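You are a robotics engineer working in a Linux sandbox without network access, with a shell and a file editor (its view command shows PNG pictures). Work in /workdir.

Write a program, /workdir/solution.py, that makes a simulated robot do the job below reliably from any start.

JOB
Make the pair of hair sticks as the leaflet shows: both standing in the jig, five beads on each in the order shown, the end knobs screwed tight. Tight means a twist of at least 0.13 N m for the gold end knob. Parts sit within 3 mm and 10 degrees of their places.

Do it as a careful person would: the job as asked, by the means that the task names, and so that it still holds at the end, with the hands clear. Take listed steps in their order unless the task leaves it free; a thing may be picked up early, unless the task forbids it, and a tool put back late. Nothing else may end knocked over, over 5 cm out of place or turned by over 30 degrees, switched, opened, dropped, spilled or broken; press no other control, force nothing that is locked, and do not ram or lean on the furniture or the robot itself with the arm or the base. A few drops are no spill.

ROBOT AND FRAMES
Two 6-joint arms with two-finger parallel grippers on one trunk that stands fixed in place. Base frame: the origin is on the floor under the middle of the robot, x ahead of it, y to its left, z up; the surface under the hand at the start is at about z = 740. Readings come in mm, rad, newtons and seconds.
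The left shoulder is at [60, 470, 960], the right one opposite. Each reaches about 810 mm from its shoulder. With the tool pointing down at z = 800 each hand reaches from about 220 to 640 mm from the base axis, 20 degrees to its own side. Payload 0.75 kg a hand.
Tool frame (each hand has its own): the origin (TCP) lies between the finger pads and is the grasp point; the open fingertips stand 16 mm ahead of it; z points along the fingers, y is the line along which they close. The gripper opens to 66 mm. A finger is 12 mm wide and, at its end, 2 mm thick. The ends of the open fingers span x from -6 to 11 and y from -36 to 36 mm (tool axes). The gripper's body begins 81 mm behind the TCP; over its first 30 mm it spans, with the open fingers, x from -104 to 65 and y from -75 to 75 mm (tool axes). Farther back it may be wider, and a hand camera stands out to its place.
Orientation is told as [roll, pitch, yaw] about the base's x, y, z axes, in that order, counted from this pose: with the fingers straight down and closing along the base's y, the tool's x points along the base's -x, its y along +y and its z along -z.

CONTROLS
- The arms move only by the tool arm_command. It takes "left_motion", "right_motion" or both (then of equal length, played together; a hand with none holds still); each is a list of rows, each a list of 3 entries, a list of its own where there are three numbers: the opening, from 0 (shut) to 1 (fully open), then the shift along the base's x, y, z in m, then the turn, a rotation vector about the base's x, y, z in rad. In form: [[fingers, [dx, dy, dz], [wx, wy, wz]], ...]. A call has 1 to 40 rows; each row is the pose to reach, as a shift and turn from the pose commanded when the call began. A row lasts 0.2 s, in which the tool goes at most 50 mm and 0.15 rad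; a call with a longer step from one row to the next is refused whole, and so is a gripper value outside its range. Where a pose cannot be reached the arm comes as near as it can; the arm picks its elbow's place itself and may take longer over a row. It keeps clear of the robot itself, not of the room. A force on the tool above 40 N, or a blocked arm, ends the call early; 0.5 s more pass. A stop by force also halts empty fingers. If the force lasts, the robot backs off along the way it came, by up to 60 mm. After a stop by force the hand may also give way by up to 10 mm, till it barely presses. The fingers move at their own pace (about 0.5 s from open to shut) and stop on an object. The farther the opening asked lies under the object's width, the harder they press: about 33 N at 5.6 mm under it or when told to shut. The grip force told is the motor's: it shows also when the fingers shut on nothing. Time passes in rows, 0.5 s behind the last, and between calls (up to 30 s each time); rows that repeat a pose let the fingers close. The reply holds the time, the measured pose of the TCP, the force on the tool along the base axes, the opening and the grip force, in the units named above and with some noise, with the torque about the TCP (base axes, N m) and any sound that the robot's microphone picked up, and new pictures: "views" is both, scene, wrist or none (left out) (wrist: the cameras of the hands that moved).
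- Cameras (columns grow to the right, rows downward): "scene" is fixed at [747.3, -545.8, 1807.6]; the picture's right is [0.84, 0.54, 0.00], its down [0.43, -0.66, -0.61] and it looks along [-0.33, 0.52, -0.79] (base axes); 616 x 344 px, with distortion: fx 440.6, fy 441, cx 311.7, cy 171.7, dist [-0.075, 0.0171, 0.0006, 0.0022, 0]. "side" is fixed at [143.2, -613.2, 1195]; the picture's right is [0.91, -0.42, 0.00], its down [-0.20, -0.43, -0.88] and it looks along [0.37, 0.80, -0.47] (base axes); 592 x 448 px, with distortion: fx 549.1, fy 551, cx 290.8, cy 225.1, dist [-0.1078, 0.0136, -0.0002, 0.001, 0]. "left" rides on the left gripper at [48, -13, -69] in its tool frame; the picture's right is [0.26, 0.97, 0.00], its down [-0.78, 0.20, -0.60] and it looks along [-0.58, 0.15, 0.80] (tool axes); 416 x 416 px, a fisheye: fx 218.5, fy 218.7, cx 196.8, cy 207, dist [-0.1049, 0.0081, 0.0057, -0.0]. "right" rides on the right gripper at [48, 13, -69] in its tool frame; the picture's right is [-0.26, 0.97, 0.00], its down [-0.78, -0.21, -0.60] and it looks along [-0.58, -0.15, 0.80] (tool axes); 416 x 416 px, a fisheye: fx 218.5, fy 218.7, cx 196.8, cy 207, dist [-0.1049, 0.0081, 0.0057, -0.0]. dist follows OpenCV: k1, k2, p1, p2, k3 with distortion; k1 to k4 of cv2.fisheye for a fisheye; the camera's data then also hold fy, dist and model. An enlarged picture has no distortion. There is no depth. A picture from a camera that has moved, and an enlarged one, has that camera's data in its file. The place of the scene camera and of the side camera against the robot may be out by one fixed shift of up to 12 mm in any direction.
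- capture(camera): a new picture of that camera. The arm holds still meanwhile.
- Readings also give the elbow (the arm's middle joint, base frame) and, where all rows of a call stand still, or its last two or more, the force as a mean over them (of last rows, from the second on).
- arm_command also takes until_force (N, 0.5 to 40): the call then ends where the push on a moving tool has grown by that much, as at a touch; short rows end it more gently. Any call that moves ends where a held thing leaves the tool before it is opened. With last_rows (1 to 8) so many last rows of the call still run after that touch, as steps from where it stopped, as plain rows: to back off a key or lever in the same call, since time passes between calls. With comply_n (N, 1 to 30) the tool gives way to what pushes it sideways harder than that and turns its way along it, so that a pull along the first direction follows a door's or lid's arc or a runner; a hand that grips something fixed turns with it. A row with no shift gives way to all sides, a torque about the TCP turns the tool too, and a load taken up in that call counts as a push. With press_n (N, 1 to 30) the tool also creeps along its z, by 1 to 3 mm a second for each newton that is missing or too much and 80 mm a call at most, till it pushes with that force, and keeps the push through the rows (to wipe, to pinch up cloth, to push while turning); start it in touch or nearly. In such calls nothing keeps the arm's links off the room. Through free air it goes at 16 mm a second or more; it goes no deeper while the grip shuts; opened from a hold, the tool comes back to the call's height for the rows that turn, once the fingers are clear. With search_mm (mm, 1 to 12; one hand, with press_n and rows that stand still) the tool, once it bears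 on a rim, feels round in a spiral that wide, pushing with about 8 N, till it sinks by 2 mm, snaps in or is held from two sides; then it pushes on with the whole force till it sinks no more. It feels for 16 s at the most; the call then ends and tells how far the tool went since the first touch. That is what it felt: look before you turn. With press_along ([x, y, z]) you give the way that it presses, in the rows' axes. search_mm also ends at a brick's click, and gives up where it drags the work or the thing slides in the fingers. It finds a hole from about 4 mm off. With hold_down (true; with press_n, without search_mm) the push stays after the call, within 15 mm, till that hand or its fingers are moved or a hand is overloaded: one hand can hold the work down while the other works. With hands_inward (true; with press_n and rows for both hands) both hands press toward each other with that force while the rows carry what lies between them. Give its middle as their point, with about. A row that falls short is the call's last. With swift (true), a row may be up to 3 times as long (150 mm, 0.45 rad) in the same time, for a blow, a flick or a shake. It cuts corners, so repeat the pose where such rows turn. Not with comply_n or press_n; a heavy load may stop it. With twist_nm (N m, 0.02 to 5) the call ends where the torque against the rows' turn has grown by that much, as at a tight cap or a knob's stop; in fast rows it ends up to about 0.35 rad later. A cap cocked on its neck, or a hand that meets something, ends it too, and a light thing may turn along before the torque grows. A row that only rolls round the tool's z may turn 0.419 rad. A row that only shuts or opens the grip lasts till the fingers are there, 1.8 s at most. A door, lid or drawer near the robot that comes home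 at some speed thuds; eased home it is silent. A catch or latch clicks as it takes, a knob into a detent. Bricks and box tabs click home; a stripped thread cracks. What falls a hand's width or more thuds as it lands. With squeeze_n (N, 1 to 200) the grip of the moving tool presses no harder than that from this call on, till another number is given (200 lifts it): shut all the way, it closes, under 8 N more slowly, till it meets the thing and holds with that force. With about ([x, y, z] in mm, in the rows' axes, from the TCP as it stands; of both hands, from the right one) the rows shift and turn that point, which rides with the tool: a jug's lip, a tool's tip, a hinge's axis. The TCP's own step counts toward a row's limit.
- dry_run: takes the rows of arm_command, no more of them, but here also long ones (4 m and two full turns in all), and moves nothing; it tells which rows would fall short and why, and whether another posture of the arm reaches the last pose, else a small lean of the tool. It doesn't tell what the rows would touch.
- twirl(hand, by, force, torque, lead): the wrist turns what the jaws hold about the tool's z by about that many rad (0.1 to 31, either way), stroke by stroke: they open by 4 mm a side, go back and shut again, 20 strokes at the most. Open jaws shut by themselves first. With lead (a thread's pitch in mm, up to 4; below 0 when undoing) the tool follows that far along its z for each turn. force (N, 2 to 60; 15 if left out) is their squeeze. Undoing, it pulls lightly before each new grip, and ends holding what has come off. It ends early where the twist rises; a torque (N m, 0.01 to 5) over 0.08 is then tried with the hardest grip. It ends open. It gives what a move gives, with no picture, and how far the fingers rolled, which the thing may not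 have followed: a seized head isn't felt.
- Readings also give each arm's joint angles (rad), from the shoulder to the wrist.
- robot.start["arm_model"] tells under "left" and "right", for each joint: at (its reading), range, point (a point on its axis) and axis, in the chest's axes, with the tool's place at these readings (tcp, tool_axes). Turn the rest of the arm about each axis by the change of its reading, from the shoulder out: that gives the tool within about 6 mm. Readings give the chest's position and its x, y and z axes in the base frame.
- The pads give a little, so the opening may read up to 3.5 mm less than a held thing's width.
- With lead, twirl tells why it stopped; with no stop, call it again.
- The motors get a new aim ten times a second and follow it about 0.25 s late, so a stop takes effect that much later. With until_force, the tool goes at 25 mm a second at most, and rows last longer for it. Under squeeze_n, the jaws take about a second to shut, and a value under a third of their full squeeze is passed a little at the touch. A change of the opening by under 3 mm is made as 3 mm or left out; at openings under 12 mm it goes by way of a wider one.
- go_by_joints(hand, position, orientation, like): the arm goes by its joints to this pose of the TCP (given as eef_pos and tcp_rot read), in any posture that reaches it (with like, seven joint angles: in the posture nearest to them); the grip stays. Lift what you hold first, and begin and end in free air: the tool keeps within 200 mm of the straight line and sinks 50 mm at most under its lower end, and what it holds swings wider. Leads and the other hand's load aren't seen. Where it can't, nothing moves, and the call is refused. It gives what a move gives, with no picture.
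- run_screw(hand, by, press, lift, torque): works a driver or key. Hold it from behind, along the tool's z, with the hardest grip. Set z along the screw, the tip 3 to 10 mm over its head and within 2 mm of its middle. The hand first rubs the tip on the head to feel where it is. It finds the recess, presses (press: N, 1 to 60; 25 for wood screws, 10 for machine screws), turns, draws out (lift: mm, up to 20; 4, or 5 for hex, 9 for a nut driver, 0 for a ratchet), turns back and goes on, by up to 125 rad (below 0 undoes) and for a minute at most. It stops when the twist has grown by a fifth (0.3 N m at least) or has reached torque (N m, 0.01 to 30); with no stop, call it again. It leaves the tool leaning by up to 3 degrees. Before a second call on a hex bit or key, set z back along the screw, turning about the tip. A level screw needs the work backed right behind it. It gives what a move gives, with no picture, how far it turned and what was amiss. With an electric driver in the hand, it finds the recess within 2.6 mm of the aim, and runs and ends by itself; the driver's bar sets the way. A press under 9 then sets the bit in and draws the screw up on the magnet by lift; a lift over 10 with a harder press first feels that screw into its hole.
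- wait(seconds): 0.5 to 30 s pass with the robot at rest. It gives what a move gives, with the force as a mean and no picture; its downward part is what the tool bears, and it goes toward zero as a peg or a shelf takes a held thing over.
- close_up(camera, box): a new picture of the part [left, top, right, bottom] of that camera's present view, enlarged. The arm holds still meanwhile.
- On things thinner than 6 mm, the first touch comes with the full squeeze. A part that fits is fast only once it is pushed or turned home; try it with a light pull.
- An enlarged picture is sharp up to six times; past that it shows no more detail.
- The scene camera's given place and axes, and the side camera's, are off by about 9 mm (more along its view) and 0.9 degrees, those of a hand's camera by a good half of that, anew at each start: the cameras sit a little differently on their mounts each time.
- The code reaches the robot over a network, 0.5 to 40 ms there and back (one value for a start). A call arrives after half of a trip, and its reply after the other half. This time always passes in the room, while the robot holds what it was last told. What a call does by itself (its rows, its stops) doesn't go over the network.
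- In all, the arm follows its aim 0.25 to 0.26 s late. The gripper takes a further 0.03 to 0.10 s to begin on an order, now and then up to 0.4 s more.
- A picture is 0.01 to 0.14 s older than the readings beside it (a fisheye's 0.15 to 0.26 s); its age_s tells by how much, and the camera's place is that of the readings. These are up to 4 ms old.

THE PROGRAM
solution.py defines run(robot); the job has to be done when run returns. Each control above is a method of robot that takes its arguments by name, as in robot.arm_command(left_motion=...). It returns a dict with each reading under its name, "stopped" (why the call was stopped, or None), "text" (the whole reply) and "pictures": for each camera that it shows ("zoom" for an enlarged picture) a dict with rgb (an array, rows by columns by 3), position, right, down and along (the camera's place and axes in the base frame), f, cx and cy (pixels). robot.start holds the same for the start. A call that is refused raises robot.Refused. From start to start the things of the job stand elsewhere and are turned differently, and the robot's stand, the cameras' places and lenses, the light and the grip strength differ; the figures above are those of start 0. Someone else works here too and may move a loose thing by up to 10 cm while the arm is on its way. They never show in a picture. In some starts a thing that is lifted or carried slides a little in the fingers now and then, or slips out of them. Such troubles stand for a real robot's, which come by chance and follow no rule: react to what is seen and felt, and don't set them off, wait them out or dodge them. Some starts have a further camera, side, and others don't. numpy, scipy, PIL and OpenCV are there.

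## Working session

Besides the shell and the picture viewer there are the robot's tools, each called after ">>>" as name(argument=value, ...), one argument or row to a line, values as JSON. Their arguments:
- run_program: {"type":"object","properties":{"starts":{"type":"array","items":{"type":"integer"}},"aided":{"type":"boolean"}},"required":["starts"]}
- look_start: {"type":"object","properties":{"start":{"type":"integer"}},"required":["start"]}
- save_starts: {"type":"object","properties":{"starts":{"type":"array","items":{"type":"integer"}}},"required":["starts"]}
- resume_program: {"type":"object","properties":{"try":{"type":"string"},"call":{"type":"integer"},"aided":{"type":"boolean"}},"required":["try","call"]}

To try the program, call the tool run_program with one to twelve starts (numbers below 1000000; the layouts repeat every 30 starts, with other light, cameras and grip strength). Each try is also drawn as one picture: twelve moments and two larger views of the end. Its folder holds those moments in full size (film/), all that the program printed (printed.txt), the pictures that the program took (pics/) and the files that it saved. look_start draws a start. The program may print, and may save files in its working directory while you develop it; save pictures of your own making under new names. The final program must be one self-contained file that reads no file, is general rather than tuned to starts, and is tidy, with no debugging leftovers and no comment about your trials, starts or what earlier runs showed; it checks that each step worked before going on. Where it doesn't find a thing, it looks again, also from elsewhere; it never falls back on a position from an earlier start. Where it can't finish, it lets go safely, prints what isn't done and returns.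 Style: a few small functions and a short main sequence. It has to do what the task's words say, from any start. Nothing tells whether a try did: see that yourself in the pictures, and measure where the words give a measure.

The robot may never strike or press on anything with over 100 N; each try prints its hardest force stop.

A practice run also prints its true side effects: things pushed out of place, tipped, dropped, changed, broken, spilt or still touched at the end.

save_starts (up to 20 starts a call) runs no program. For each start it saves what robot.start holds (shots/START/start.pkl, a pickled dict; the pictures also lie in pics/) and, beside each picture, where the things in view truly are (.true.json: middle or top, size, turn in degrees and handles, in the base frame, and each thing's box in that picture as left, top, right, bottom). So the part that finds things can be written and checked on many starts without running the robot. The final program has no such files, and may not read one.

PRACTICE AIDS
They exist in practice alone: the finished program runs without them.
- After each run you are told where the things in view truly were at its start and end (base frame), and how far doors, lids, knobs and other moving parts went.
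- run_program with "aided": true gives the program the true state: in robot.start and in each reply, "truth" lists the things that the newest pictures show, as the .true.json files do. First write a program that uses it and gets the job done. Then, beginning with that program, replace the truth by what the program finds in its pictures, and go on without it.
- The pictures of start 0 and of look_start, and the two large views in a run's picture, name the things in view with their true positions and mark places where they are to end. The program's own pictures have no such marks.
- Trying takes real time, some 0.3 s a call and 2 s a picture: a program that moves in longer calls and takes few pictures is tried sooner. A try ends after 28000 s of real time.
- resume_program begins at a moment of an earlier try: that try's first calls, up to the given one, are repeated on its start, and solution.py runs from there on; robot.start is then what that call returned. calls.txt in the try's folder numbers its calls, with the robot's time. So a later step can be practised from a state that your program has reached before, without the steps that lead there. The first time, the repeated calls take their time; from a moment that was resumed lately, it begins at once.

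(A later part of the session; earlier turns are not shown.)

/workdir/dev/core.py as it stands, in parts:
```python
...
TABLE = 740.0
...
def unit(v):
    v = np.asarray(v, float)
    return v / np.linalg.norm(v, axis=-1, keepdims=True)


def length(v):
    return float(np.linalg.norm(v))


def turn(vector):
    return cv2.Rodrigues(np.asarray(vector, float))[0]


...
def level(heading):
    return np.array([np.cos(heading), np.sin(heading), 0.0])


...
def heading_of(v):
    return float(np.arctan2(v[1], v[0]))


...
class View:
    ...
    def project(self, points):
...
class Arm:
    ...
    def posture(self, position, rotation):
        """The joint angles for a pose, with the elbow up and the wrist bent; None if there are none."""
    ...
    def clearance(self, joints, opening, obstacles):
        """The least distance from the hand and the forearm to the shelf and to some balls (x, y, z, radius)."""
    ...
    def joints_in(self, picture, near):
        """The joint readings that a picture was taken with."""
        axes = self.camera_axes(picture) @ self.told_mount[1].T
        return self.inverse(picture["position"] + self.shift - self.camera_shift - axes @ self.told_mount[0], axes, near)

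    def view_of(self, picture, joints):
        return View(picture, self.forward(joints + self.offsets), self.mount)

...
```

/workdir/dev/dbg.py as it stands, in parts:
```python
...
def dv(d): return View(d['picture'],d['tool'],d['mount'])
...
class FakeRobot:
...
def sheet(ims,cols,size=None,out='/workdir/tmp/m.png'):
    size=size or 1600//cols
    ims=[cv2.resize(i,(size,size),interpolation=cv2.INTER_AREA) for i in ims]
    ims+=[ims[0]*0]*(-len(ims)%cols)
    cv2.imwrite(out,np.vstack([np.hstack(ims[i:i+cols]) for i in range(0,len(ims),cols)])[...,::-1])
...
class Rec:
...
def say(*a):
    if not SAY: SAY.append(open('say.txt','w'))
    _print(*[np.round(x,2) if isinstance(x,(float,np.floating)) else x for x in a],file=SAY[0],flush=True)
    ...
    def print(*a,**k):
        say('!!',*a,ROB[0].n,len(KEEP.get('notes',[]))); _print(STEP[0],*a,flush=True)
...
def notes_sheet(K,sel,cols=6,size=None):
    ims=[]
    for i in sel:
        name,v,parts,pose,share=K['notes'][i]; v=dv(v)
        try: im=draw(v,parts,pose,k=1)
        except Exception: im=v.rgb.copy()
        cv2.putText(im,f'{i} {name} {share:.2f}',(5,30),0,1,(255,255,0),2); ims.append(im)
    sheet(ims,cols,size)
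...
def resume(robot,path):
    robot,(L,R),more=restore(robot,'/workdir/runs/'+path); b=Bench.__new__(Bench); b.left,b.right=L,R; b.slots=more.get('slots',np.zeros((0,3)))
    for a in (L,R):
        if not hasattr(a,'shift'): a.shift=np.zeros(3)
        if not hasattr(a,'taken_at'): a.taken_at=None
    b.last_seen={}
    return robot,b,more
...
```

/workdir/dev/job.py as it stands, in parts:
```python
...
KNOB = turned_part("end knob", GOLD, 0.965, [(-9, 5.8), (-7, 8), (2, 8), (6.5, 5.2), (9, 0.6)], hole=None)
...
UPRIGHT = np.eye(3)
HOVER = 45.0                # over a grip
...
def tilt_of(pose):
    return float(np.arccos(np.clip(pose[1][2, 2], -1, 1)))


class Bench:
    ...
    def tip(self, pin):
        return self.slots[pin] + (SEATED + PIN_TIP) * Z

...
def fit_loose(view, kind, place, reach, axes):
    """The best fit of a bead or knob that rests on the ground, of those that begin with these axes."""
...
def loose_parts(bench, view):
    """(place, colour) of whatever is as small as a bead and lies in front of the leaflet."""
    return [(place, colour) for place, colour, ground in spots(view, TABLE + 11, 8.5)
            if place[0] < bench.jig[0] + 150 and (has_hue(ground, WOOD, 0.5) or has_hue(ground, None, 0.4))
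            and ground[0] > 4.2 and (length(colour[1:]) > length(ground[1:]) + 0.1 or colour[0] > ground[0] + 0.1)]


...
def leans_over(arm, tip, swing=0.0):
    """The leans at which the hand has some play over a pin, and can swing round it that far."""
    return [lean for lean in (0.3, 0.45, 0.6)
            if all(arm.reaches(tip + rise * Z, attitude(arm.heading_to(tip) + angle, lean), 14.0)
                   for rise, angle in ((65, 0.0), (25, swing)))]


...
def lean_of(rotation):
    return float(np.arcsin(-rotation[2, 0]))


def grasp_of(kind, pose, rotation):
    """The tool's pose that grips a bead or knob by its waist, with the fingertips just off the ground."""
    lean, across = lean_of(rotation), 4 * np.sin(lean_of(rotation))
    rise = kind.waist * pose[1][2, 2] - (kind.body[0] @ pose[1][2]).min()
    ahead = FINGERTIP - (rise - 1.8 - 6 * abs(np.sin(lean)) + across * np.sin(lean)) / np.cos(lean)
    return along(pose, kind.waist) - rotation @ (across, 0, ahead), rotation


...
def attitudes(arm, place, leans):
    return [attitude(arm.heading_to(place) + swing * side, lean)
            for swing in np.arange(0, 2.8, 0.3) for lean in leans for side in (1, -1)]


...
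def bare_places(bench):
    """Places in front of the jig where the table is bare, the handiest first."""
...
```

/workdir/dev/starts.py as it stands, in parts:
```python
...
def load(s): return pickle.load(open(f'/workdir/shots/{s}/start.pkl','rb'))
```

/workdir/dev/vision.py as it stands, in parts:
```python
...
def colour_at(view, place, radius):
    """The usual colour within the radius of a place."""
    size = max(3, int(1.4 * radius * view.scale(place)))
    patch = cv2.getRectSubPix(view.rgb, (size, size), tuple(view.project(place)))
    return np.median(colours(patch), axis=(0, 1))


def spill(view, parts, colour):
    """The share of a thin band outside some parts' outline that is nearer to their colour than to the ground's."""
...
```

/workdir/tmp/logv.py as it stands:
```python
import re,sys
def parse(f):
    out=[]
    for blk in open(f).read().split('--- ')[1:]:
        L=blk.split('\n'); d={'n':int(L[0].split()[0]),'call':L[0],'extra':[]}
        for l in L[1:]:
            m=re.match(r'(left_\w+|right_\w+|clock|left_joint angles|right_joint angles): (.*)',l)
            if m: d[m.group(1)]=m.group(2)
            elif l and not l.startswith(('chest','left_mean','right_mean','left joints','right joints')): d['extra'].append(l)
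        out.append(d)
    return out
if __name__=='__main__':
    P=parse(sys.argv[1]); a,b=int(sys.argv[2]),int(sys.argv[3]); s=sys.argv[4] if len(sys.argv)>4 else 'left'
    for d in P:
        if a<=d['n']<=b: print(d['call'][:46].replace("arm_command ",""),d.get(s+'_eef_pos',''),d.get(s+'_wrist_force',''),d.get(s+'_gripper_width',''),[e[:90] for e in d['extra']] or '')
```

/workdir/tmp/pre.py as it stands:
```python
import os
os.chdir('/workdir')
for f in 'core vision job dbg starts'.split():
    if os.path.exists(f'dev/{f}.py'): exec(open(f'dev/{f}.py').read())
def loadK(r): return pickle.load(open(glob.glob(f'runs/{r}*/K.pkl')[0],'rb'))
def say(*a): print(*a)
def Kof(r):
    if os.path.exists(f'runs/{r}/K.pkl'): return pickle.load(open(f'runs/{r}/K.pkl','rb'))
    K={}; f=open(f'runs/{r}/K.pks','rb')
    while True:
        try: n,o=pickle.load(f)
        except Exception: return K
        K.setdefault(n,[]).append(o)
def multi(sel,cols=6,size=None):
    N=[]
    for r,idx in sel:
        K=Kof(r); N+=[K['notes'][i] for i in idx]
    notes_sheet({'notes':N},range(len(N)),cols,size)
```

```bash
cd /workdir; python3 - <<'E'
import sys; sys.path.insert(0,'tmp')
from logv import parse
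import collections,re,glob
P=parse('runs/043_start103/log.txt')
for d in P:
    if d['n']>960 and (d['extra'] or 'twist' in d['call']) and 'close_up' not in d['call']: print(d['n'],d.get('clock'),d.get('left_eef_pos'),d.get('left_wrist_force'),d.get('left_gripper_width'),[e[:70] for e in d['extra']])
c=collections.Counter()
for f in glob.glob('runs/04[23]*/log.txt'):
    for d in parse(f):
        for e in d['extra']: c[re.sub(r'[-\d.]+','#',e)[:100]]+=1
print(c)
E
ls runs/043_start103/film; sed -n '/=== 15/,$p' runs/043_start103/say.txt | grep -n "gap\|held" 
```

```text
964 2102.9 [413.7, 44.9, 949.0] [-2.5, 2.2, 0.2] 0.0 ['stopped in row 9 (left hand): the held thing left the tool; the comman']
980 2141.5 [413.5, 44.3, 953.0] [-2.5, 0.0, 0.0] 0.0 ['stopped in row 9 (left hand): the held thing left the tool; the comman']
998 2184.9 [415.0, 47.2, 951.7] [-3.5, 3.3, 0.6] 0.0 ['stopped in row 13 (left hand): the held thing left the tool; the comma']
1020 2231.7 [419.9, 46.5, 954.8] [-5.9, 9.3, -0.4] 14.8 ['stopped in row 3 (left hand): the torque grew by the amount asked; the']
1028 2248.9 [421.9, 48.9, 951.9] [-1.0, 2.2, -1.8] 14.8 []
1040 2276.9 [415.9, 50.4, 952.3] [-6.2, 8.5, -1.9] 0.0 ['stopped in row 13 (left hand): the torque grew by the amount asked; th']
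1046 2289.8 [424.1, 53.7, 951.1] [-0.1, 0.6, 4.4] 0.0 ['stopped in row 7 (left hand): the held thing left the tool; the comman']
1062 2324.7 [420.8, 47.5, 953.7] [-5.2, 9.5, -2.2] 14.8 ['stopped in row 4 (left hand): the torque grew by the amount asked; the']
1076 2357.8 [420.8, 49.6, 949.0] [-2.7, 3.3, -0.9] 14.4 ['stopped in row 9 (left hand): the torque grew by the amount asked; the']
1080 2367.3 [419.8, 46.5, 951.2] [-6.0, 9.0, 0.2] 14.8 ['stopped in row 4 (left hand): the torque grew by the amount asked; the']
1090 2387.6 [421.5, 49.5, 951.8] [-2.6, 4.9, 0.2] 14.8 ['stopped in row 5 (left hand): the torque grew by the amount asked; the']
1100 2410.8 [418.5, 48.6, 956.5] [-6.2, 8.1, -3.4] 14.8 ['stopped in row 8 (left hand): the torque grew by the amount asked; the']
1114 2438.0 [422.2, 49.0, 954.2] [-2.9, 3.1, 0.4] 14.8 ['stopped in row 4 (left hand): the torque grew by the amount asked; the']
1158 2529.2 [418.5, 47.1, 954.8] [-3.4, 3.1, 0.9] 14.8 ['stopped in row 8 (left hand): the torque grew by the amount asked; the']
1172 2555.5 [420.5, 48.7, 953.5] [2.5, -2.2, 0.8] 14.8 ['stopped in row 4 (left hand): the torque grew by the amount asked; the']
1186 2585.7 [414.4, 46.7, 954.1] [-7.5, 8.3, -2.3] 0.0 ['stopped in row 8 (left hand): the torque grew by the amount asked; the']
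1194 2601.6 [425.5, 54.5, 951.0] [-1.9, 2.5, 1.8] 0.0 ['stopped in row 8 (left hand): the held thing left the tool; the comman']
1206 2630.8 [417.2, 49.1, 955.0] [-7.2, 8.7, 0.4] 13.7 ['stopped in row 12 (left hand): the torque grew by the amount asked; th']
1220 2657.6 [421.4, 48.5, 951.1] [1.3, -2.0, 0.5] 14.8 ['stopped in row 4 (left hand): the torque grew by the amount asked; the']
1224 2665.3 [420.4, 46.7, 952.3] [-6.0, 9.1, -0.8] 14.8 ['stopped in row 3 (left hand): the torque grew by the amount asked; the']
1234 2685.6 [421.3, 48.4, 953.4] [1.8, -3.5, 1.8] 14.8 ['stopped in row 4 (left hand): the torque grew by the amount asked; the']
1238 2693.4 [420.5, 45.9, 953.1] [-6.4, 9.4, -0.7] 14.8 ['stopped in row 3 (left hand): the torque grew by the amount asked; the']
1248 2716.6 [422.1, 49.4, 953.1] [1.9, -2.8, 0.2] 14.8 []
Counter({'# times; it has an f, cx and cy of its own': 3232, 'taken': 1050, 'head pan, tilt: [#, #]': 893, 'stopped in row # (left hand): the torque grew by the amount asked; the commanded pose is now the mea': 119, 'stopped in row # (left hand): the held thing left the tool; the commanded pose is now the measured o': 5, 'heard: thud, thud': 1})
00_0s.png
01_49s.png
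02_122s.png
03_261s.png
04_422s.png
05_657s.png
06_902s.png
07_1117s.png
08_1376s.png
09_1894s.png
10_2333s.png
11_2738s.png
37:!! Trying again: the left arm was stopped: stopped in row 9 (left hand): the held thing left the tool; the commanded pose is now the measured one. 964 201
39:!! Trying again: the left arm was stopped: stopped in row 9 (left hand): the held thing left the tool; the commanded pose is now the measured one. 980 201
41:!! Trying again: the left arm was stopped: stopped in row 13 (left hand): the held thing left the tool; the commanded pose is now the measured one. 998 201
49:!! Trying again: the left arm was stopped: stopped in row 7 (left hand): the held thing left the tool; the commanded pose is now the measured one. 1046 201
63:held [ 0.44  0.   10.51] [ 1.03  0.62 10.6 ] [-0.01 -0.04  1.  ] 0.77 14.8
64:gap [ 0.03 -0.04  7.73] 0.07
66:held [ 0.44  0.   10.51] [ 1.09  0.57 10.5 ] [-0.01 -0.01  1.  ] 0.87 14.8
67:gap [ 0.15 -0.12 18.74] 0.13
76:!! Trying again: the left arm was stopped: stopped in row 8 (left hand): the held thing left the tool; the commanded pose is now the measured one. 1194 205
90:held [ 0.44  0.   10.51] [ 0.75  0.42 10.93] [ 0.   -0.02  1.  ] 0.78 14.8
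91:gap [ 0.02  0.16 12.83] 0.14
93:held [ 0.44  0.   10.51] [ 2.01  0.29 11.17] [0. 0. 1.] 0.87 14.8
94:gap [ 0.28 -0.04  5.65] 0.15
```

```bash
cd /workdir; grep -l "heard" runs/04[23]*/log.txt; grep -B30 "heard" runs/043_start103/log.txt | grep "^---\|clock"; cat > tmp/a.py <<'E'
exec(open('/workdir/tmp/pre.py').read())
multi([('043_start103',[199,200,201,202,203,204,206,208])],4,380)
E
python3 tmp/a.py; for s in 96 97 99 100 101; do echo $s; sed -n '/=== 15/,$p' runs/043_start$s/say.txt | grep "^grip\|^stroke\|^gap\|===" | awk '/^grip/{gsub(/[\[\]]/,""); printf "(%.0f,%.0f,%.0f|%s)",$2,$3,$4,$5} /^stroke/{printf "%s ",($5=="True"?"*"$2:"")} /^gap/{print} /===/{print ""}'; done
```

```text
runs/043_start92/log.txt
96

(1,-1,1|15.0) (0,-1,0|14.8) (-0,-0,1|14.8) (-0,-0,-0|14.8) (0,-0,0|14.6) (-0,0,1|15.0) (-0,0,-1|14.6) (0,0,0|14.8) (1,-1,-0|14.8) (-0,0,-0|14.8) (-0,-0,-0|15.0) (0,-0,-0|14.6) (0,0,0|14.8) (-0,-0,-0|14.8)*0.08 (0,-0,-3|14.8)*0.14 (-0,-0,-3|14.6)*0.08 (-1,-1,-5|15.0) (-1,0,0|14.8)*0.08 (-0,-1,-5|15.0) (0,0,0|14.8)gap [-0.18 -0.25 -0.81] 0.56
(1,0,-0|15.0)gap [-0.39 -0.06 -0.85] 0.56

gap [-0.21  0.22  4.1 ] 0.79

(1,-1,-0|14.8) (-0,-0,0|15.0) (1,-0,0|14.6) (0,-0,0|15.0) (1,0,0|14.8) (1,-0,0|14.8) (0,0,0|14.8) (0,0,1|14.8) (0,0,0|15.0) (-1,0,0|14.8) (-0,-0,0|15.0) (-1,0,-0|14.8) (-0,1,-1|14.8) (0,-0,0|14.8)*0.08 (-0,-1,-1|14.8)*0.14 (-0,-1,-2|14.6)*0.08 (-0,-2,-5|14.8) (-0,-0,-6|14.8)*0.08 (-0,-1,-3|14.8) (-0,-0,1|14.6)gap [-0.17 -0.39 -1.04] 0.51
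(0,0,1|15.0)gap [ 0.34  0.48 -0.37] 0.56
97

(1,-1,0|14.6) (1,-1,1|14.9) (1,0,1|14.6) (-2,-1,4|14.9) (-0,-0,-2|14.9) (0,-0,0|14.9) (-0,-1,2|14.9) (0,0,2|14.9) (0,0,-2|14.9) (0,-0,4|14.9) (-0,-0,3|14.9) (-1,1,-1|14.9) (-0,-1,2|14.6) (0,1,3|14.9)*0.08 (0,-0,-1|14.6)*0.14 (-1,0,-4|14.9)*0.08 (0,0,-9|14.6) (-0,-1,-2|14.9)*0.08 (-1,-1,-9|14.6) (0,-1,0|14.9)gap [-0.26 -0.69 -0.84] 0.62
(0,-0,-1|14.9)gap [ 0.03  0.01 -0.14] 0.61

gap [-0.52  0.5  11.07] 0.77
gap [-0.47  0.54  4.04] 0.67

(0,1,1|14.9) (-0,-0,-1|14.9) (1,-0,-2|14.9) (0,1,-0|14.9) (0,0,1|14.9) (-0,-0,0|14.9) (-0,0,-0|14.9) (0,0,-0|14.9) (1,-0,-0|14.9) (-1,0,0|14.9) (0,0,-1|14.9) (-0,1,1|14.9) (-0,0,-0|14.9) (-1,-0,0|14.6)*0.08 (-1,-1,-2|14.6)*0.14 (-0,-1,-3|14.9)*0.08 (0,-1,-4|14.9) (0,0,1|14.9)*0.08 (1,-1,-4|14.6)*0.14 (1,-2,-3|14.9)gap [-0.37  0.41 -0.84] 0.47
(2,-0,-0|14.9)gap [ 0.3   0.2  -1.06] 0.58
99

(0,0,1|14.6) (0,-1,-0|15.0) (-0,-1,1|14.8) (-0,-0,1|14.8) (1,-0,-1|14.8) (0,-0,0|14.8) (0,-0,-0|15.0) (-0,0,0|14.8) (0,0,0|15.0) (-0,-1,1|14.6) (-0,-0,0|14.8) (-0,0,0|14.8) (0,-0,-0|14.8) (0,-0,0|14.8)*0.08 (-0,-1,-0|14.8) (-1,-0,-2|14.8)*0.08 (0,-1,-5|14.8) (0,-0,1|14.6)*0.08 (-0,-1,-6|14.8)*0.14 (0,-1,-2|14.8)gap [ 0.12 -0.18 -0.78] 0.57
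(0,-0,-2|14.8)gap [-0.44  0.36 -0.54] 0.59

gap [-0.63 -0.04 11.6 ] 0.86
gap [0.2  0.47 4.48] 0.63

(0,-0,1|14.8) (-0,1,-0|15.0) (-0,-0,1|14.8) (0,0,0|15.0) (-0,-0,0|14.8) (0,-0,-0|14.8) (1,0,0|14.8) (1,0,0|14.6) (0,0,-0|15.0) (0,-0,-0|14.8) (-0,-1,0|14.8) (1,-0,-0|15.0) (-0,1,-0|14.6) (0,1,-0|14.8)*0.08 (-0,-1,-2|14.8)*0.14 (0,1,-2|14.8)*0.08 (1,-1,-4|14.6) (-0,-0,-3|14.8)*0.08 (1,-1,-4|14.8) (-1,0,0|14.6)gap [-0.28 -0.39 -0.53] 0.54
(-0,-0,0|15.0)gap [ 0.5   0.55 -0.72] 0.55
100

(-1,1,-3|15.1) (-0,-0,3|14.8) (-0,-1,2|15.1) (1,1,-3|15.1) (-1,-0,7|14.8) (-1,-1,2|15.1) (-2,0,1|14.8) (0,-1,2|14.8) (-0,-0,0|15.1) (1,0,0|14.8) (0,1,-2|14.8) (1,0,6|14.8) (-0,-0,5|14.5) (0,-0,2|15.1)*0.08 (-0,-0,-2|15.1) (1,-1,-1|14.8)*0.08 (-1,-1,-5|14.8)*0.14 (0,-3,-5|14.8)*0.08 (-0,-0,-5|14.8)*0.14 (-2,-1,-3|14.8)gap [-0.24 -0.71 -0.62] 0.62
(1,0,3|14.8)gap [-0.02  0.33 -0.11] 0.59

gap [-0.2   0.26  3.17] 0.57

(-0,-1,1|14.8) (-0,1,0|15.1) (-1,-1,-0|15.1) (-0,0,-1|14.8) (-0,-1,1|15.1) (0,-1,1|14.8) (-0,-1,-1|15.1) (-1,-0,-0|15.1) (0,0,1|14.8) (1,-1,-1|15.1) (-1,1,-1|14.8) (-0,1,2|14.8) (-0,-1,0|14.8) (-0,0,-1|14.8)*0.08 (-0,-0,-2|14.8)*0.14 (1,-2,-4|14.8)*0.08 (-1,-1,-5|14.8)*0.14 (-1,-1,-2|14.8)*0.08 (0,-0,-6|14.8)*0.14 (-0,-1,-3|15.1)gap [-0.33  0.31 -0.98] 0.54
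(-1,0,1|14.8)gap [-0.34  0.29 -1.04] 0.51
101

(-1,-1,1|14.9) (0,-0,4|14.9) (-0,1,-2|14.7) (-1,0,-1|15.0) (0,-0,6|14.7) (1,-1,4|14.9) (-0,1,1|15.0) (1,0,1|14.7) (-0,0,0|15.0) (-0,-1,-1|14.7) (-1,0,0|14.7) (0,1,1|14.9) (-0,0,-1|14.7) (0,1,-1|15.0)*0.08 (-0,-0,-3|15.0)*0.14 (-0,-1,4|14.7)*0.08 (-0,-0,-8|14.9)*0.14 (0,-1,-3|14.7)*0.08 (-1,-1,-9|15.0)*0.14 (-0,-1,-3|14.7)gap [-0.23  0.57 -0.5 ] 0.55
(0,0,1|14.9)gap [ 0.6   0.46 -0.44] 0.5

gap [0.24 0.23 3.89] 0.68

(0,-1,1|15.0) (2,-1,1|14.7) (-0,0,0|14.9) (0,-0,1|15.0) (0,-0,1|14.7) (-0,-0,-0|15.0) (1,-1,-0|14.7) (-1,0,0|14.9) (0,-1,1|15.0) (0,1,0|14.7) (-0,1,1|14.9) (0,-0,-1|14.7) (-0,-1,1|14.9) (-0,-1,1|14.7)*0.08 (0,-1,-3|14.9) (1,-0,-0|14.7)*0.08 (-0,-0,-5|14.9) (-0,-1,-0|14.7)*0.08 (-1,-1,-6|14.9) (1,-0,2|14.7)*0.08 (0,-0,-6|14.9) (0,-1,2|14.7)*0.08 (-1,1,-6|14.7) (0,-2,1|14.7)*0.08 (-1,0,-6|14.9) (-0,-0,1|14.7)gap [ 0.2  -0.18 -0.06] 0.63
(1,0,1|15.0)gap [ 0.9  0.2 -0.8] 0.57
```

View /workdir/tmp/m.png

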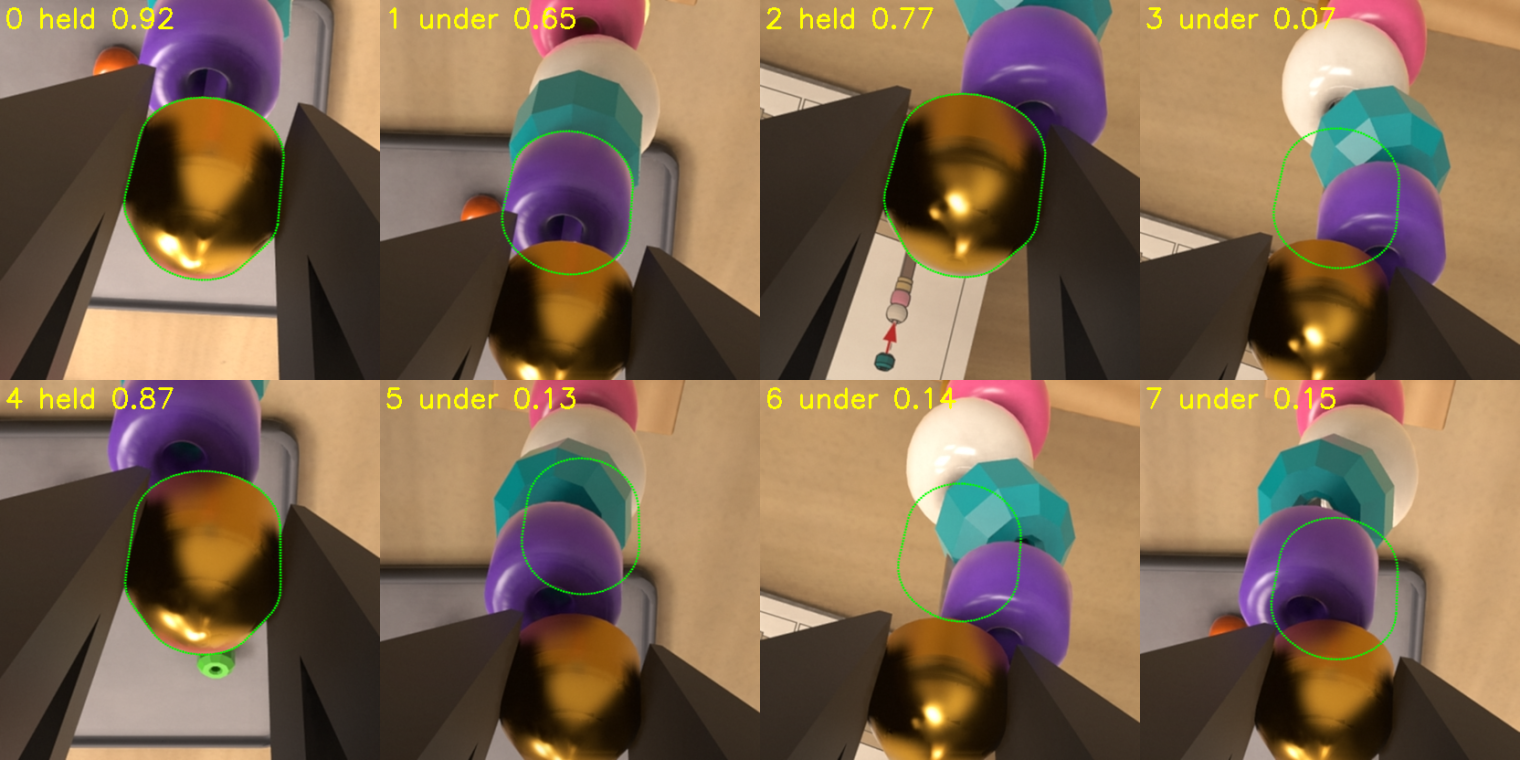

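```bash
cd /workdir; python3 - <<'E'
import glob,re,numpy as np
for f in sorted(glob.glob('runs/04[23]*/say.txt')):
    t=open(f).read()
    for m in re.finditer(r'=== (14|16) (.*?)(?==== 1[57]|\Z)(=== 1[57].*?(?====|\Z))?',t,re.S):
        ps=re.findall(r'press \[(.*?)\]\nheld.*?\] \[.*?\] \[(.*?)\].*\ngap \[(.*?)\] (.*)',m.group(2))
        st=re.findall(r'stroke (\S+) (\S+) \S+ (\w+)',m.group(3) or '')
        tot=0;r=None
        for tw,a,s in st:
            r=r or -float(a); tot+=r-float(a)
            if s=='True': break
        print(f[5:-8],m.group(1),[(np.round(np.array(p[0].split(),float),1).tolist(),float(p[2].split()[2]),float(p[3])) for p in ps],'reach',r,'total %.1f'%tot)
E
```

```text
042_start61 14 [([0.1, 0.9, -0.9], 4.82, 0.74)] reach 0.9 total 38.0
042_start61 16 [([0.9, -0.4, -1.5], 5.07, 0.64)] reach 1.1 total 37.2
042_start63 14 [([1.6, 0.3, -1.4], 5.18, 0.79)] reach 1.4 total 38.6
042_start63 16 [] reach None total 0.0
042_start65 14 [([2.2, -0.9, -0.6], 5.12, 0.81)] reach 1.1 total 38.1
042_start65 16 [([1.7, -0.5, -1.1], 4.86, 0.64)] reach 1.4 total 37.3
042_start73 14 [([2.2, -1.5, -0.8], 4.84, 0.6)] reach 1.4 total 37.7
042_start73 16 [] reach None total 0.0
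042_start79 14 [([1.1, -1.0, -0.4], 5.18, 0.68)] reach 1.4 total 37.3
042_start79 16 [([0.9, 0.3, -1.4], 4.79, 0.74)] reach 1.4 total 37.3
043_start100 14 [([2.1, -3.2, -0.8], 3.5, 0.6)] reach 1.4 total 38.3
043_start100 16 [([0.4, -1.1, -1.0], 3.17, 0.57)] reach 1.4 total 37.5
043_start101 14 [([0.5, -1.6, -1.6], 3.09, 0.54)] reach 1.4 total 38.1
043_start101 16 [([-0.7, -1.0, -1.7], 3.89, 0.68)] reach 1.4 total 37.3
043_start103 14 [([1.3, -0.3, -1.6], 5.89, 0.65)] reach 1.4 total 38.4
043_start92 14 [([0.5, -0.8, -0.8], 5.28, 0.63)] reach 1.4 total 39.4
043_start92 16 [([2.2, -1.6, -1.4], 15.79, 0.63), ([2.6, -2.1, -0.5], 14.12, 0.85), ([-0.4, -0.1, 1.5], 9.36, 0.91)] reach None total 0.0
043_start93 14 [] reach None total 0.0
043_start96 14 [([2.0, -1.9, 1.1], 13.07, 0.94), ([2.8, -2.9, 0.6], 14.13, 0.98), ([0.3, -0.4, -0.2], 2.84, 0.52)] reach 1.4 total 37.2
043_start96 16 [([0.3, 0.4, -2.2], 4.1, 0.79)] reach 1.4 total 37.3
043_start97 14 [([0.5, -1.6, -0.6], 3.4, 0.55)] reach 1.4 total 37.6
043_start97 16 [([2.2, -1.8, -0.2], 11.07, 0.77), ([2.2, 0.1, -2.2], 4.04, 0.67)] reach 1.4 total 37.3
043_start99 14 [([1.0, 0.1, -2.0], 3.26, 0.59)] reach 1.4 total 37.3
043_start99 16 [([3.0, -1.9, 0.8], 11.6, 0.86), ([2.6, -2.4, -1.0], 4.48, 0.63)] reach 1.4 total 37.6
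```

```bash
cd /workdir; cat > tmp/a.py <<'E'
exec(open('/workdir/tmp/pre.py').read())
K=Kof('043_start93'); N=[]
for i in (192,210):
    name,d,parts,pose,share=K['notes'][i]; v=dv(d); good=K['notes'][i-1][3]
    print('true-ish',good[0],heading_of(good[1][:,2]),'ray',unit(good[0]-v.origin))
    p,s=fit_loose(v,KNOB,good[0],3.,[(TABLE+3,good[1])]); print('from good',p[0],tilt_of(p),heading_of(p[1][:,2]),s); N.append(('good',d,KNOB.body,p,s))
    for h in np.arange(8)*np.pi/4:
        g=turn(level(h)*np.pi/2); p,s=fit_loose(v,KNOB,pose[0],6.,[(TABLE+3,g)])
        sp=spill(v,[p[0]+KNOB.body[0]@p[1].T],colour_at(v,p[0],8))
        print(round(heading_of(g[:,2]),2),p[0],round(tilt_of(p),2),round(heading_of(p[1][:,2]),2),round(s,2),'spill',round(sp,2),colour_at(v,p[0],8))
        if s>.4: N.append(('h',d,KNOB.body,p,s))
notes_sheet({'notes':N},range(len(N)),5,300)
E
python3 tmp/a.py
```

```text
true-ish [524.76 235.32 749.49] -1.964513211340453 ray [-0.12 -0.57 -0.81]
from good [526.29 235.61 750.9 ] 1.5707963267948966 -1.9511635962548084 0.9016662311604249
-1.57 [526.26 235.88 751.2 ] 1.57 -1.75 0.65 spill 0.04 [ 4.77  0.31 -0.89]
-0.79 [528.63 235.93 750.5 ] 1.57 -0.65 0.24 spill 0.2 [ 4.76  0.31 -0.88]
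-0.0 [527.11 235.94 746.64] 1.57 0.06 0.26 spill 0.21 [ 4.64  0.32 -0.91]
0.79 [527.23 235.5  746.61] 1.57 0.97 0.53 spill 0.07 [ 4.67  0.32 -0.91]
1.57 [526.64 235.57 746.24] 1.57 1.35 0.59 spill 0.04 [ 4.65  0.32 -0.91]
2.36 [525.08 238.09 750.63] 1.57 2.64 0.26 spill 0.2 [ 4.69  0.32 -0.9 ]
3.14 [526.24 234.7  749.27] 1.57 -2.93 0.32 spill 0.18 [ 4.77  0.31 -0.89]
-2.36 [525.77 234.   747.89] 1.57 -2.22 0.6 spill 0.04 [ 4.77  0.31 -0.89]
true-ish [524.79 235.19 749.57] -1.966468714060156 ray [-0.12 -0.58 -0.81]
from good [526.   235.36 750.8 ] 1.5707963267948966 -1.9509326231882707 0.8979496208768669
-1.57 [526.13 235.81 751.47] 1.57 -1.81 0.68 spill 0.0 [ 4.78  0.31 -0.89]
-0.79 [528.47 236.07 751.12] 1.57 -0.62 0.24 spill 0.19 [ 4.78  0.31 -0.89]
-0.0 [526.81 235.77 746.76] 1.57 0.08 0.25 spill 0.21 [ 4.66  0.33 -0.92]
0.79 [526.92 235.5  746.92] 1.57 0.96 0.52 spill 0.04 [ 4.68  0.32 -0.91]
1.57 [526.45 235.57 746.6 ] 1.57 1.36 0.56 spill 0.01 [ 4.67  0.32 -0.91]
2.36 [524.77 237.49 750.2 ] 1.57 2.66 0.23 spill 0.22 [ 4.7   0.32 -0.9 ]
3.14 [526.04 234.93 750.06] 1.57 -2.87 0.32 spill 0.18 [ 4.78  0.31 -0.89]
-2.36 [526.11 235.49 751.04] 1.57 -2.16 0.62 spill 0.04 [ 4.78  0.31 -0.89]
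```

View /workdir/tmp/m.png

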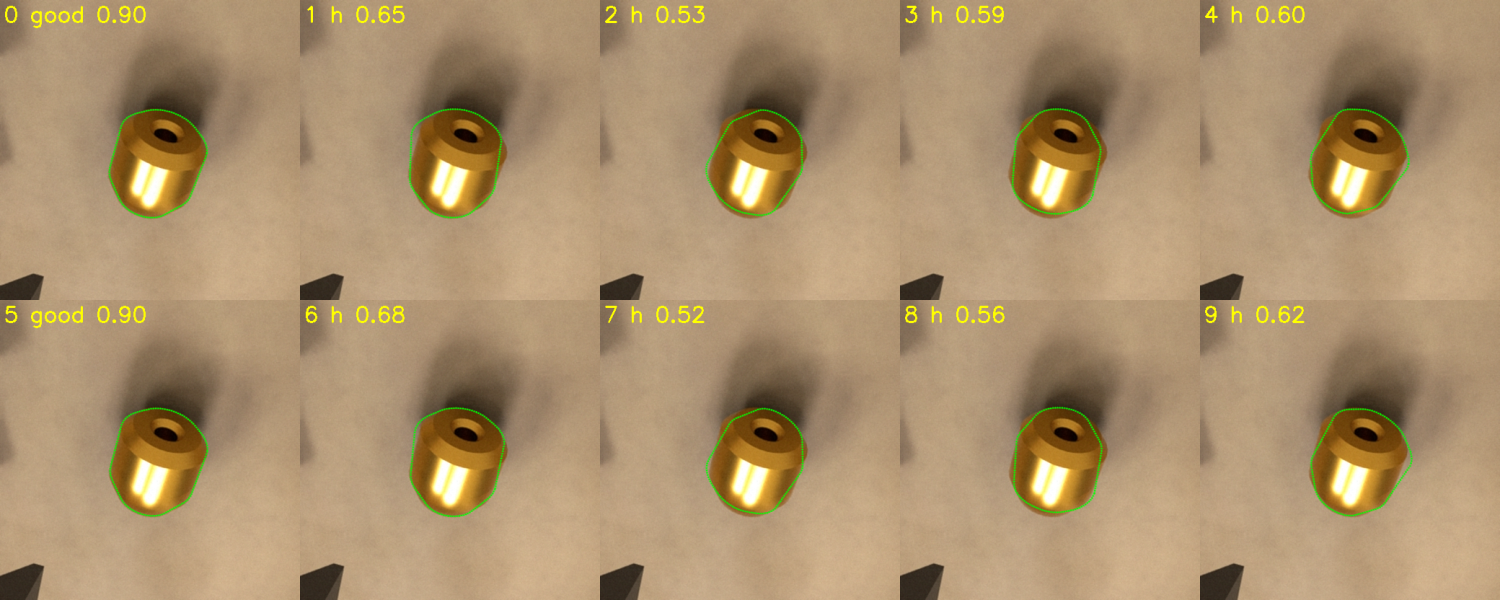

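```bash
cd /workdir; sed -n '/=== 10/,/=== 12/p' runs/043_start92/say.txt | cut -c1-150; sed -n '/=== 14/,/=== 15/p' runs/043_start97/say.txt | head -8;  sed -n '/=== 16/,/=== 17/p' runs/043_start97/say.txt | head -12; grep -B22 "heard" runs/043_start92/log.txt | grep "^---"
```

```text
=== 10 threading the right teal bead 1003.5 477 122
seen teal bead [ 341.47 -173.42  748.56] 0.0 0.0 [0.96]
seen teal bead [ 340.99 -173.8   750.08] 0.0 0.0 [1.04]
near [ 340.92 -173.77  750.41] 0.87
at [-0.31  0.03  0.09] [ 1.1  -0.35 12.31]
held [ 1.1  -0.   12.31] [ 1.18  0.86 12.55] [-0.02 -0.02  1.  ] 0.85 16.3
put [ 1.07  1.   -0.47] [-2.8 -3.7 -0.1]
seen teal bead [312.32  60.81 746.11] 0.0 0.0 [1.04]
seen teal bead [314.94  52.48 749.11] 0.0 0.0 [-0.]
!! Trying again: the teal bead is not where it was thought to be. 506 130
seen teal bead [ 384.88 -121.65  750.48] 0.0 0.0 [1.02]
seen teal bead [ 387.81 -120.69  748.47] 0.0 0.0 [1.02]
near [ 388.28 -121.16  749.11] 0.77
!! Trying again: the way of the left arm passes a joint's stop. 521 135
seen teal bead [258.56   5.38 743.22] 0.0 0.0 [0.99]
seen teal bead [258.22   5.48 745.77] 0.0 0.0 [1.01]
near [258.     5.53 745.59] 0.66
at [ 0.5   0.6  -0.29] [ 1.41 -0.15 12.63]
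held [ 1.41 -0.   12.63] [ 1.75  0.81 12.72] [0.02 0.01 1.  ] 0.78 16.3
tip [426.85  40.36 936.87] [-0.79  0.36  0.36] [0.25, 0.22, 0.11]
held [ 1.41 -0.   12.63] [ 1.72  0.81 12.54] [0.   0.02 1.  ] 0.78 16.3
ease [0. 0. 0.] [0.49 0.35 0.19] [-1.   0.4 -0.8] 16.3
down [  0.08  -0.42 -28.6 ] [ 2.8 -2.3  1.1] 16.3
on pin [-0.39 -0.09 -0.2 ] 0.84 [ 4.64 -0.88  0.04]
=== 11 threading the left teal bead 1189.1 562 146
seen teal bead [ 384.89 -121.42  750.35] 0.0 0.0 [1.01]
seen teal bead [ 388.14 -121.25  749.36] 0.0 0.0 [1.04]
near [ 388.53 -121.49  749.11] 0.79
!! Trying again: the way of the left arm passes a joint's stop. 576 150
seen teal bead [ 385.63 -121.98  750.11] 0.0 0.0 [1.02]
seen teal bead [ 388.75 -121.5   749.91] 0.0 0.0 [1.02]
near [ 388.56 -121.19  749.12] 0.77
at [ 0.38 -0.59 -0.55] [ 2.54 -0.07 11.57]
held [ 2.54 -0.   11.57] [ 2.88  0.49 11.38] [-0.02  0.02  1.  ] 0.79 16.8
tip [425.82 122.32 936.11] [ 0.55 -0.56 -1.6 ] [0.05, 0.21, 0.26]
held [ 2.54 -0.   11.57] [ 2.83  0.12 11.31] [-0.01 -0.01  1.  ] 0.81 16.8
ease [0. 0. 0.] [0.61 0.95 0.97] [ 1.1 -0.4  0.5] 16.8
down [  0.55  -0.06 -29.93] [ 1.1 -1.3 -0.8] 16.8
on pin [0.82 0.43 0.66] 0.79 [ 4.63 -0.88  0.04]
=== 12 threading the right purple bead 1305.9 612 160
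=== 14 setting on the right end knob 1539.8 744 185
seen end knob [492.64 306.1  757.55] 0.0 0.0 [0.27 0.87 0.67]
seen end knob [491.97 304.36 758.15] 0.0 0.0 [0.28 0.87 0.56]
near [491.81 303.93 757.72] 0.86
at [-0.27 -0.38  0.43] [ 0.13 -0.11 11.06]
held [ 0.13 -0.   11.06] [ 0.29  0.34 11.51] [0.01 0.01 1.  ] 0.74 14.9
tip [424.15  46.52 937.18] [-0.57 -0.31  0.12] [0.08, 0.11, 0.17]
held [ 0.13 -0.   11.06] [ 0.14  0.49 11.37] [ 0.01 -0.01  1.  ] 0.84 14.9
=== 16 setting on the left end knob 2028.9 924 201
seen end knob [495.28 339.   754.66] 0.0 0.0 [0.2  0.85 0.7 ]
!! Trying again: there is no room to move the end knob. 933 204
seen end knob [495.41 337.54 756.78] 0.0 0.0 [0.24 0.91 0.7 ]
seen end knob [495.69 337.6  756.73] 0.0 0.0 [0.39 0.91 0.72]
near [495.85 337.3  756.61] 0.82
at [-0.16  0.77 -1.3 ] [ 0.79 -0.    9.66]
held [ 0.79 -0.    9.66] [1.34 0.42 9.96] [0.04 0.02 1.  ] 0.81 14.9
tip [420.9  127.3  937.36] [-0.43  0.28  0.02] [0.14, 0.12, 0.16]
held [ 0.79 -0.    9.66] [1.04 0.4  9.8 ] [-0.05 -0.07  1.  ] 0.83 14.9
press [ 2.24 -1.82 -0.15]
held [ 0.79 -0.    9.66] [1.33 0.13 9.37] [0.04 0.04 1.  ] 0.82 14.9
```

```bash
cd /workdir; grep -n "^--- 92[4-9] \|^--- 93[0-9] " runs/043_start97/log.txt | cut -c1-100; ls runs/043_start97/pics | tail -5; ls runs/043_start97/pics | wc -l
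```

```text
15780:--- 924 arm_command {'left_motion': 10}
15803:--- 925 arm_command {'left_motion': 22}
15826:--- 926 capture {'camera': 'left'}
15828:--- 927 arm_command {'left_motion': 18}
15851:--- 928 capture {'camera': 'left'}
15853:--- 929 close_up {'camera': 'left', 'box': [195, 90, 224, 118]}
15855:--- 930 close_up {'camera': 'left', 'box': [208, 84, 236, 113]}
15857:--- 931 arm_command {'left_motion': 40}
15878:--- 932 arm_command {'left_motion': 7}
15901:--- 933 close_up {'camera': 'left', 'box': [152, 55, 246, 149]}
15903:--- 934 arm_command {'left_motion': 40}
15924:--- 935 arm_command {'left_motion': 28}
15947:--- 936 capture {'camera': 'left'}
15949:--- 937 arm_command {'left_motion': 19}
15972:--- 938 capture {'camera': 'left'}
15974:--- 939 close_up {'camera': 'left', 'box': [171, 90, 200, 119]}
994_zoom.png
995_zoom.json
995_zoom.png
999_zoom.json
999_zoom.png
574
```

```bash
cd /workdir; cat > tmp/a.py <<'E'
exec(open('/workdir/tmp/pre.py').read())
import json
class R: start=None
r,b,more=resume(FakeRobot(None) if 0 else type('X',(),dict(start={},Refused=Exception))(),'043_start97/ck_15.pkl')
def pic(n,side='left',run='043_start97'):
    j=json.load(open(f'runs/{run}/pics/{n}_{side}.json')); p={k:(np.array(v) if isinstance(v,list) else v) for k,v in j.items()}; p['rgb']=cv2.imread(f'runs/{run}/pics/{n}_{side}.png')[...,::-1].copy(); return p
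L=b.left; ims=[]
for n in (926,928,938):
    p=pic(n); v=L.view_of(p,L.joints_in(p,L.joints)); im=cv2.resize(v.rgb,None,fx=2,fy=2)
    if n>926:
        parts=loose_parts(b,v)
        for pl,c in parts: cv2.circle(im,tuple((v.project(pl)*2).astype(int)),10,(0,255,0),1); print(n,pl,c)
        pose=(np.array([495.28,339.,754.66]),UPRIGHT)
        obstacles = np.vstack([b.obstacles] + [(*other, 9) for other, _ in parts if length(other - pose[0]) > 14])
        leans=leans_over(L,b.tip(1),.8); print(leans)
        for rot in attitudes(L,pose[0],leans)[:40:2]:
            g=grasp_of(KNOB,pose,rot); js=[L.posture(g[0]+r*Z,rot) for r in (0,HOVER)]
            print(round(heading_of(rot[:,1])-np.pi/2,2),round(lean_of(rot),2),[None if j is None else round(L.clearance(j,30,obstacles),1) for j in js],end='; ')
        print()
    else: print(len(bare_places.__doc__))
    ims.append(im)
sheet(ims,3,520)
E
python3 tmp/a.py; rm -f log.txt
```

```text
Traceback (most recent call last):
  File "/workdir/tmp/a.py", line 9, in <module>
    p=pic(n); v=L.view_of(p,L.joints_in(p,L.joints)); im=cv2.resize(v.rgb,None,fx=2,fy=2)
  File "/workdir/tmp/a.py", line 6, in pic
    j=json.load(open(f'runs/{run}/pics/{n}_{side}.json')); p={k:(np.array(v) if isinstance(v,list) else v) for k,v in j.items()}; p['rgb']=cv2.imread(f'runs/{run}/pics/{n}_{side}.png')[...,::-1].copy(); return p
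                ~~~~^^^^^^^^^^^^^^^^^^^^^^^^^^^^^^^^^^^^
FileNotFoundError: [Errno 2] No such file or directory: 'runs/043_start97/pics/926_left.json'
```

View /workdir/tmp/m.png

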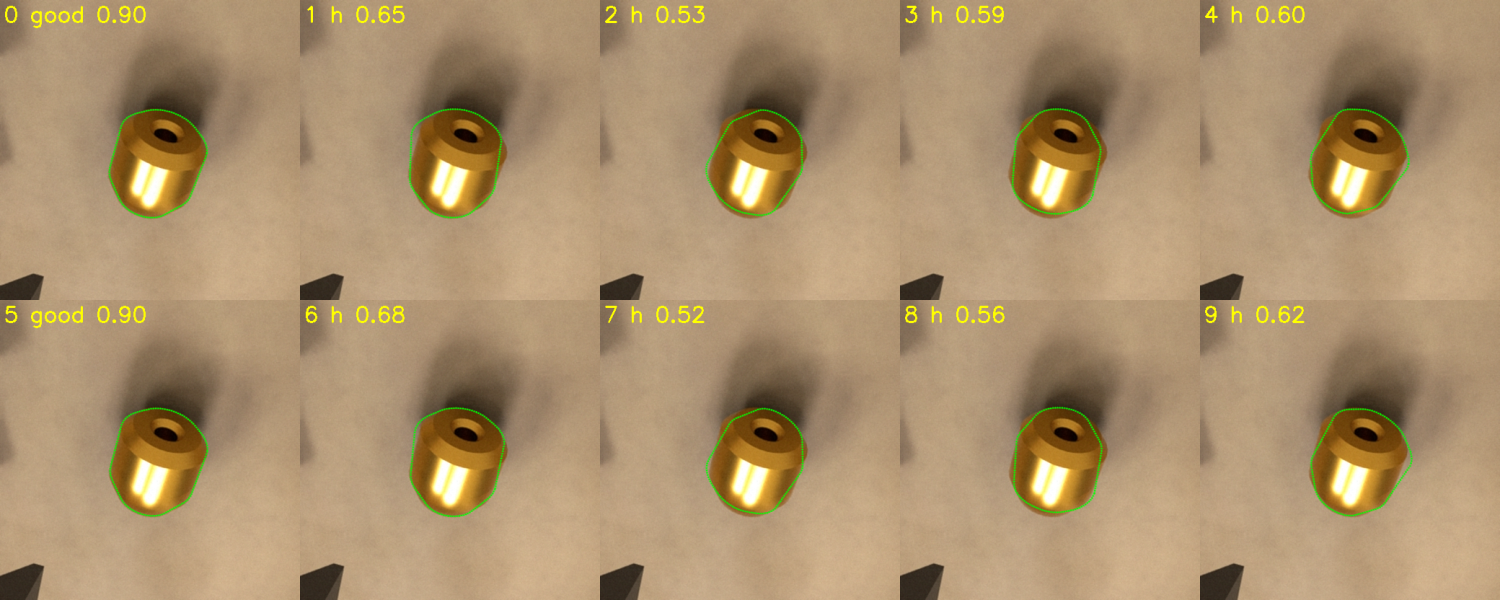

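```bash
cd /workdir; ls runs/043_start97/pics | grep "^9[2-4].*png"; head -c 600 runs/043_start97/pics/000_left.json
```

```text
{"position": [343.1, 262.0, 1129.9], "right": [-0.2522, 0.9676, 0.0071], "down": [0.7812, 0.1992, 0.5917], "along": [0.5711, 0.1547, -0.8061], "f": 218.5, "cx": 196.8, "cy": 207.0, "fy": 218.7, "dist": [-0.1049, 0.0081, 0.0057, -0.0], "model": "fisheye", "age_s": 0.187}
```

```bash
cd /workdir; ls runs/043_start97/pics | grep "png" | sort -n | tail -32 | tr '\n' ' '; grep -n "^--- .*\(capture\|close_up\)" runs/043_start97/log.txt | tail -32 | awk '{printf "%s:%s ",$2,$3}'; sed -n 920,930p runs/043_start97/calls.txt | cut -c1-80
```

```text
831_zoom.png 839_zoom.png 840_zoom.png 981_zoom.png 982_zoom.png 986_zoom.png 987_zoom.png 991_left.png 993_left.png 994_zoom.png 995_zoom.png 999_zoom.png 1002_left.png 1004_left.png 1005_zoom.png 1008_zoom.png 1010_zoom.png 1012_zoom.png 1025_zoom.png 1028_zoom.png 1030_zoom.png 1032_zoom.png 1033_zoom.png 1048_zoom.png 1049_zoom.png 1051_zoom.png 1061_zoom.png 1062_zoom.png 1177_zoom.png 1178_zoom.png 1182_zoom.png 1183_zoom.png 770:close_up 778:close_up 779:close_up 916:close_up 917:close_up 921:close_up 922:close_up 926:capture 928:capture 929:close_up 930:close_up 933:close_up 936:capture 938:capture 939:close_up 942:close_up 944:close_up 946:close_up 959:close_up 962:close_up 964:close_up 966:close_up 967:close_up 981:close_up 982:close_up 984:close_up 994:close_up 995:close_up 1107:close_up 1108:close_up 1112:close_up 1113:close_up 920 2024.9 s arm_command
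921 2024.9 s close_up
922 2025.0 s close_up
923 2026.4 s arm_command
924 2028.9 s arm_command
925 2033.9 s arm_command
926 2033.9 s capture
927 2038.2 s arm_command
928 2038.2 s capture
929 2038.5 s close_up
930 2040.0 s close_up
```

```bash
cd /workdir; sed -i 's/(926,928,938)/(991,993,1004)/; s/n>926/n>991/' tmp/a.py; python3 tmp/a.py; rm -f log.txt
```

```text
71
993 [496.5 339.  751. ] [ 4.73  0.27 -0.73]
993 [406.5  15.  751. ] [ 4.34  0.41 -0.94]
993 [490.5 255.  751. ] [ 5.25  0.1  -0.14]
993 [489. 357. 751.] [ 4.97  0.13 -0.16]
993 [361.5 277.5 751. ] [ 5.18  0.1  -0.13]
[0.3, 0.45, 0.6]
-0.29 0.3 [-6.8, 31.8]; -0.29 0.45 [None, 31.3]; -0.29 0.6 [None, None]; 0.01 0.3 [-9.0, 31.6]; 0.01 0.45 [-9.0, 31.0]; 0.01 0.6 [-9.0, 30.5]; 0.31 0.3 [-9.0, 32.2]; 0.31 0.45 [-9.0, 31.4]; 0.31 0.6 [-9.0, 30.7]; 0.61 0.3 [-9.0, 33.5]; 0.61 0.45 [-8.5, 32.6]; 0.61 0.6 [-7.9, 31.8]; 0.91 0.3 [-7.9, 35.0]; 0.91 0.45 [-6.3, 34.3]; 0.91 0.6 [-5.0, 33.3]; 1.21 0.3 [-5.6, 36.3]; 1.21 0.45 [-4.3, 36.1]; 1.21 0.6 [-2.6, 35.0]; 1.51 0.3 [-2.8, 37.2]; 1.51 0.45 [-2.1, 37.4]; 
1004 [496.5 339.  751. ] [ 4.75  0.28 -0.77]
1004 [489.  358.5 751. ] [ 5.1   0.12 -0.15]
1004 [490.5 256.5 751. ] [ 5.26  0.1  -0.14]
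1004 [363. 279. 751.] [ 5.23  0.1  -0.12]
[0.3, 0.45, 0.6]
-0.29 0.3 [-6.4, 31.8]; -0.29 0.45 [None, 31.4]; -0.29 0.6 [None, None]; 0.01 0.3 [-9.0, 31.6]; 0.01 0.45 [-9.0, 31.0]; 0.01 0.6 [-9.0, 30.5]; 0.31 0.3 [-9.0, 32.3]; 0.31 0.45 [-9.0, 31.5]; 0.31 0.6 [-9.0, 30.8]; 0.61 0.3 [-9.0, 33.8]; 0.61 0.45 [-8.2, 32.9]; 0.61 0.6 [-7.4, 32.0]; 0.91 0.3 [-7.6, 35.4]; 0.91 0.45 [-5.8, 34.8]; 0.91 0.6 [-4.3, 33.8]; 1.21 0.3 [-4.4, 36.7]; 1.21 0.45 [-3.4, 36.7]; 1.21 0.6 [-1.8, 35.7]; 1.51 0.3 [-1.4, 37.6]; 1.51 0.45 [-0.8, 38.0]; 
```

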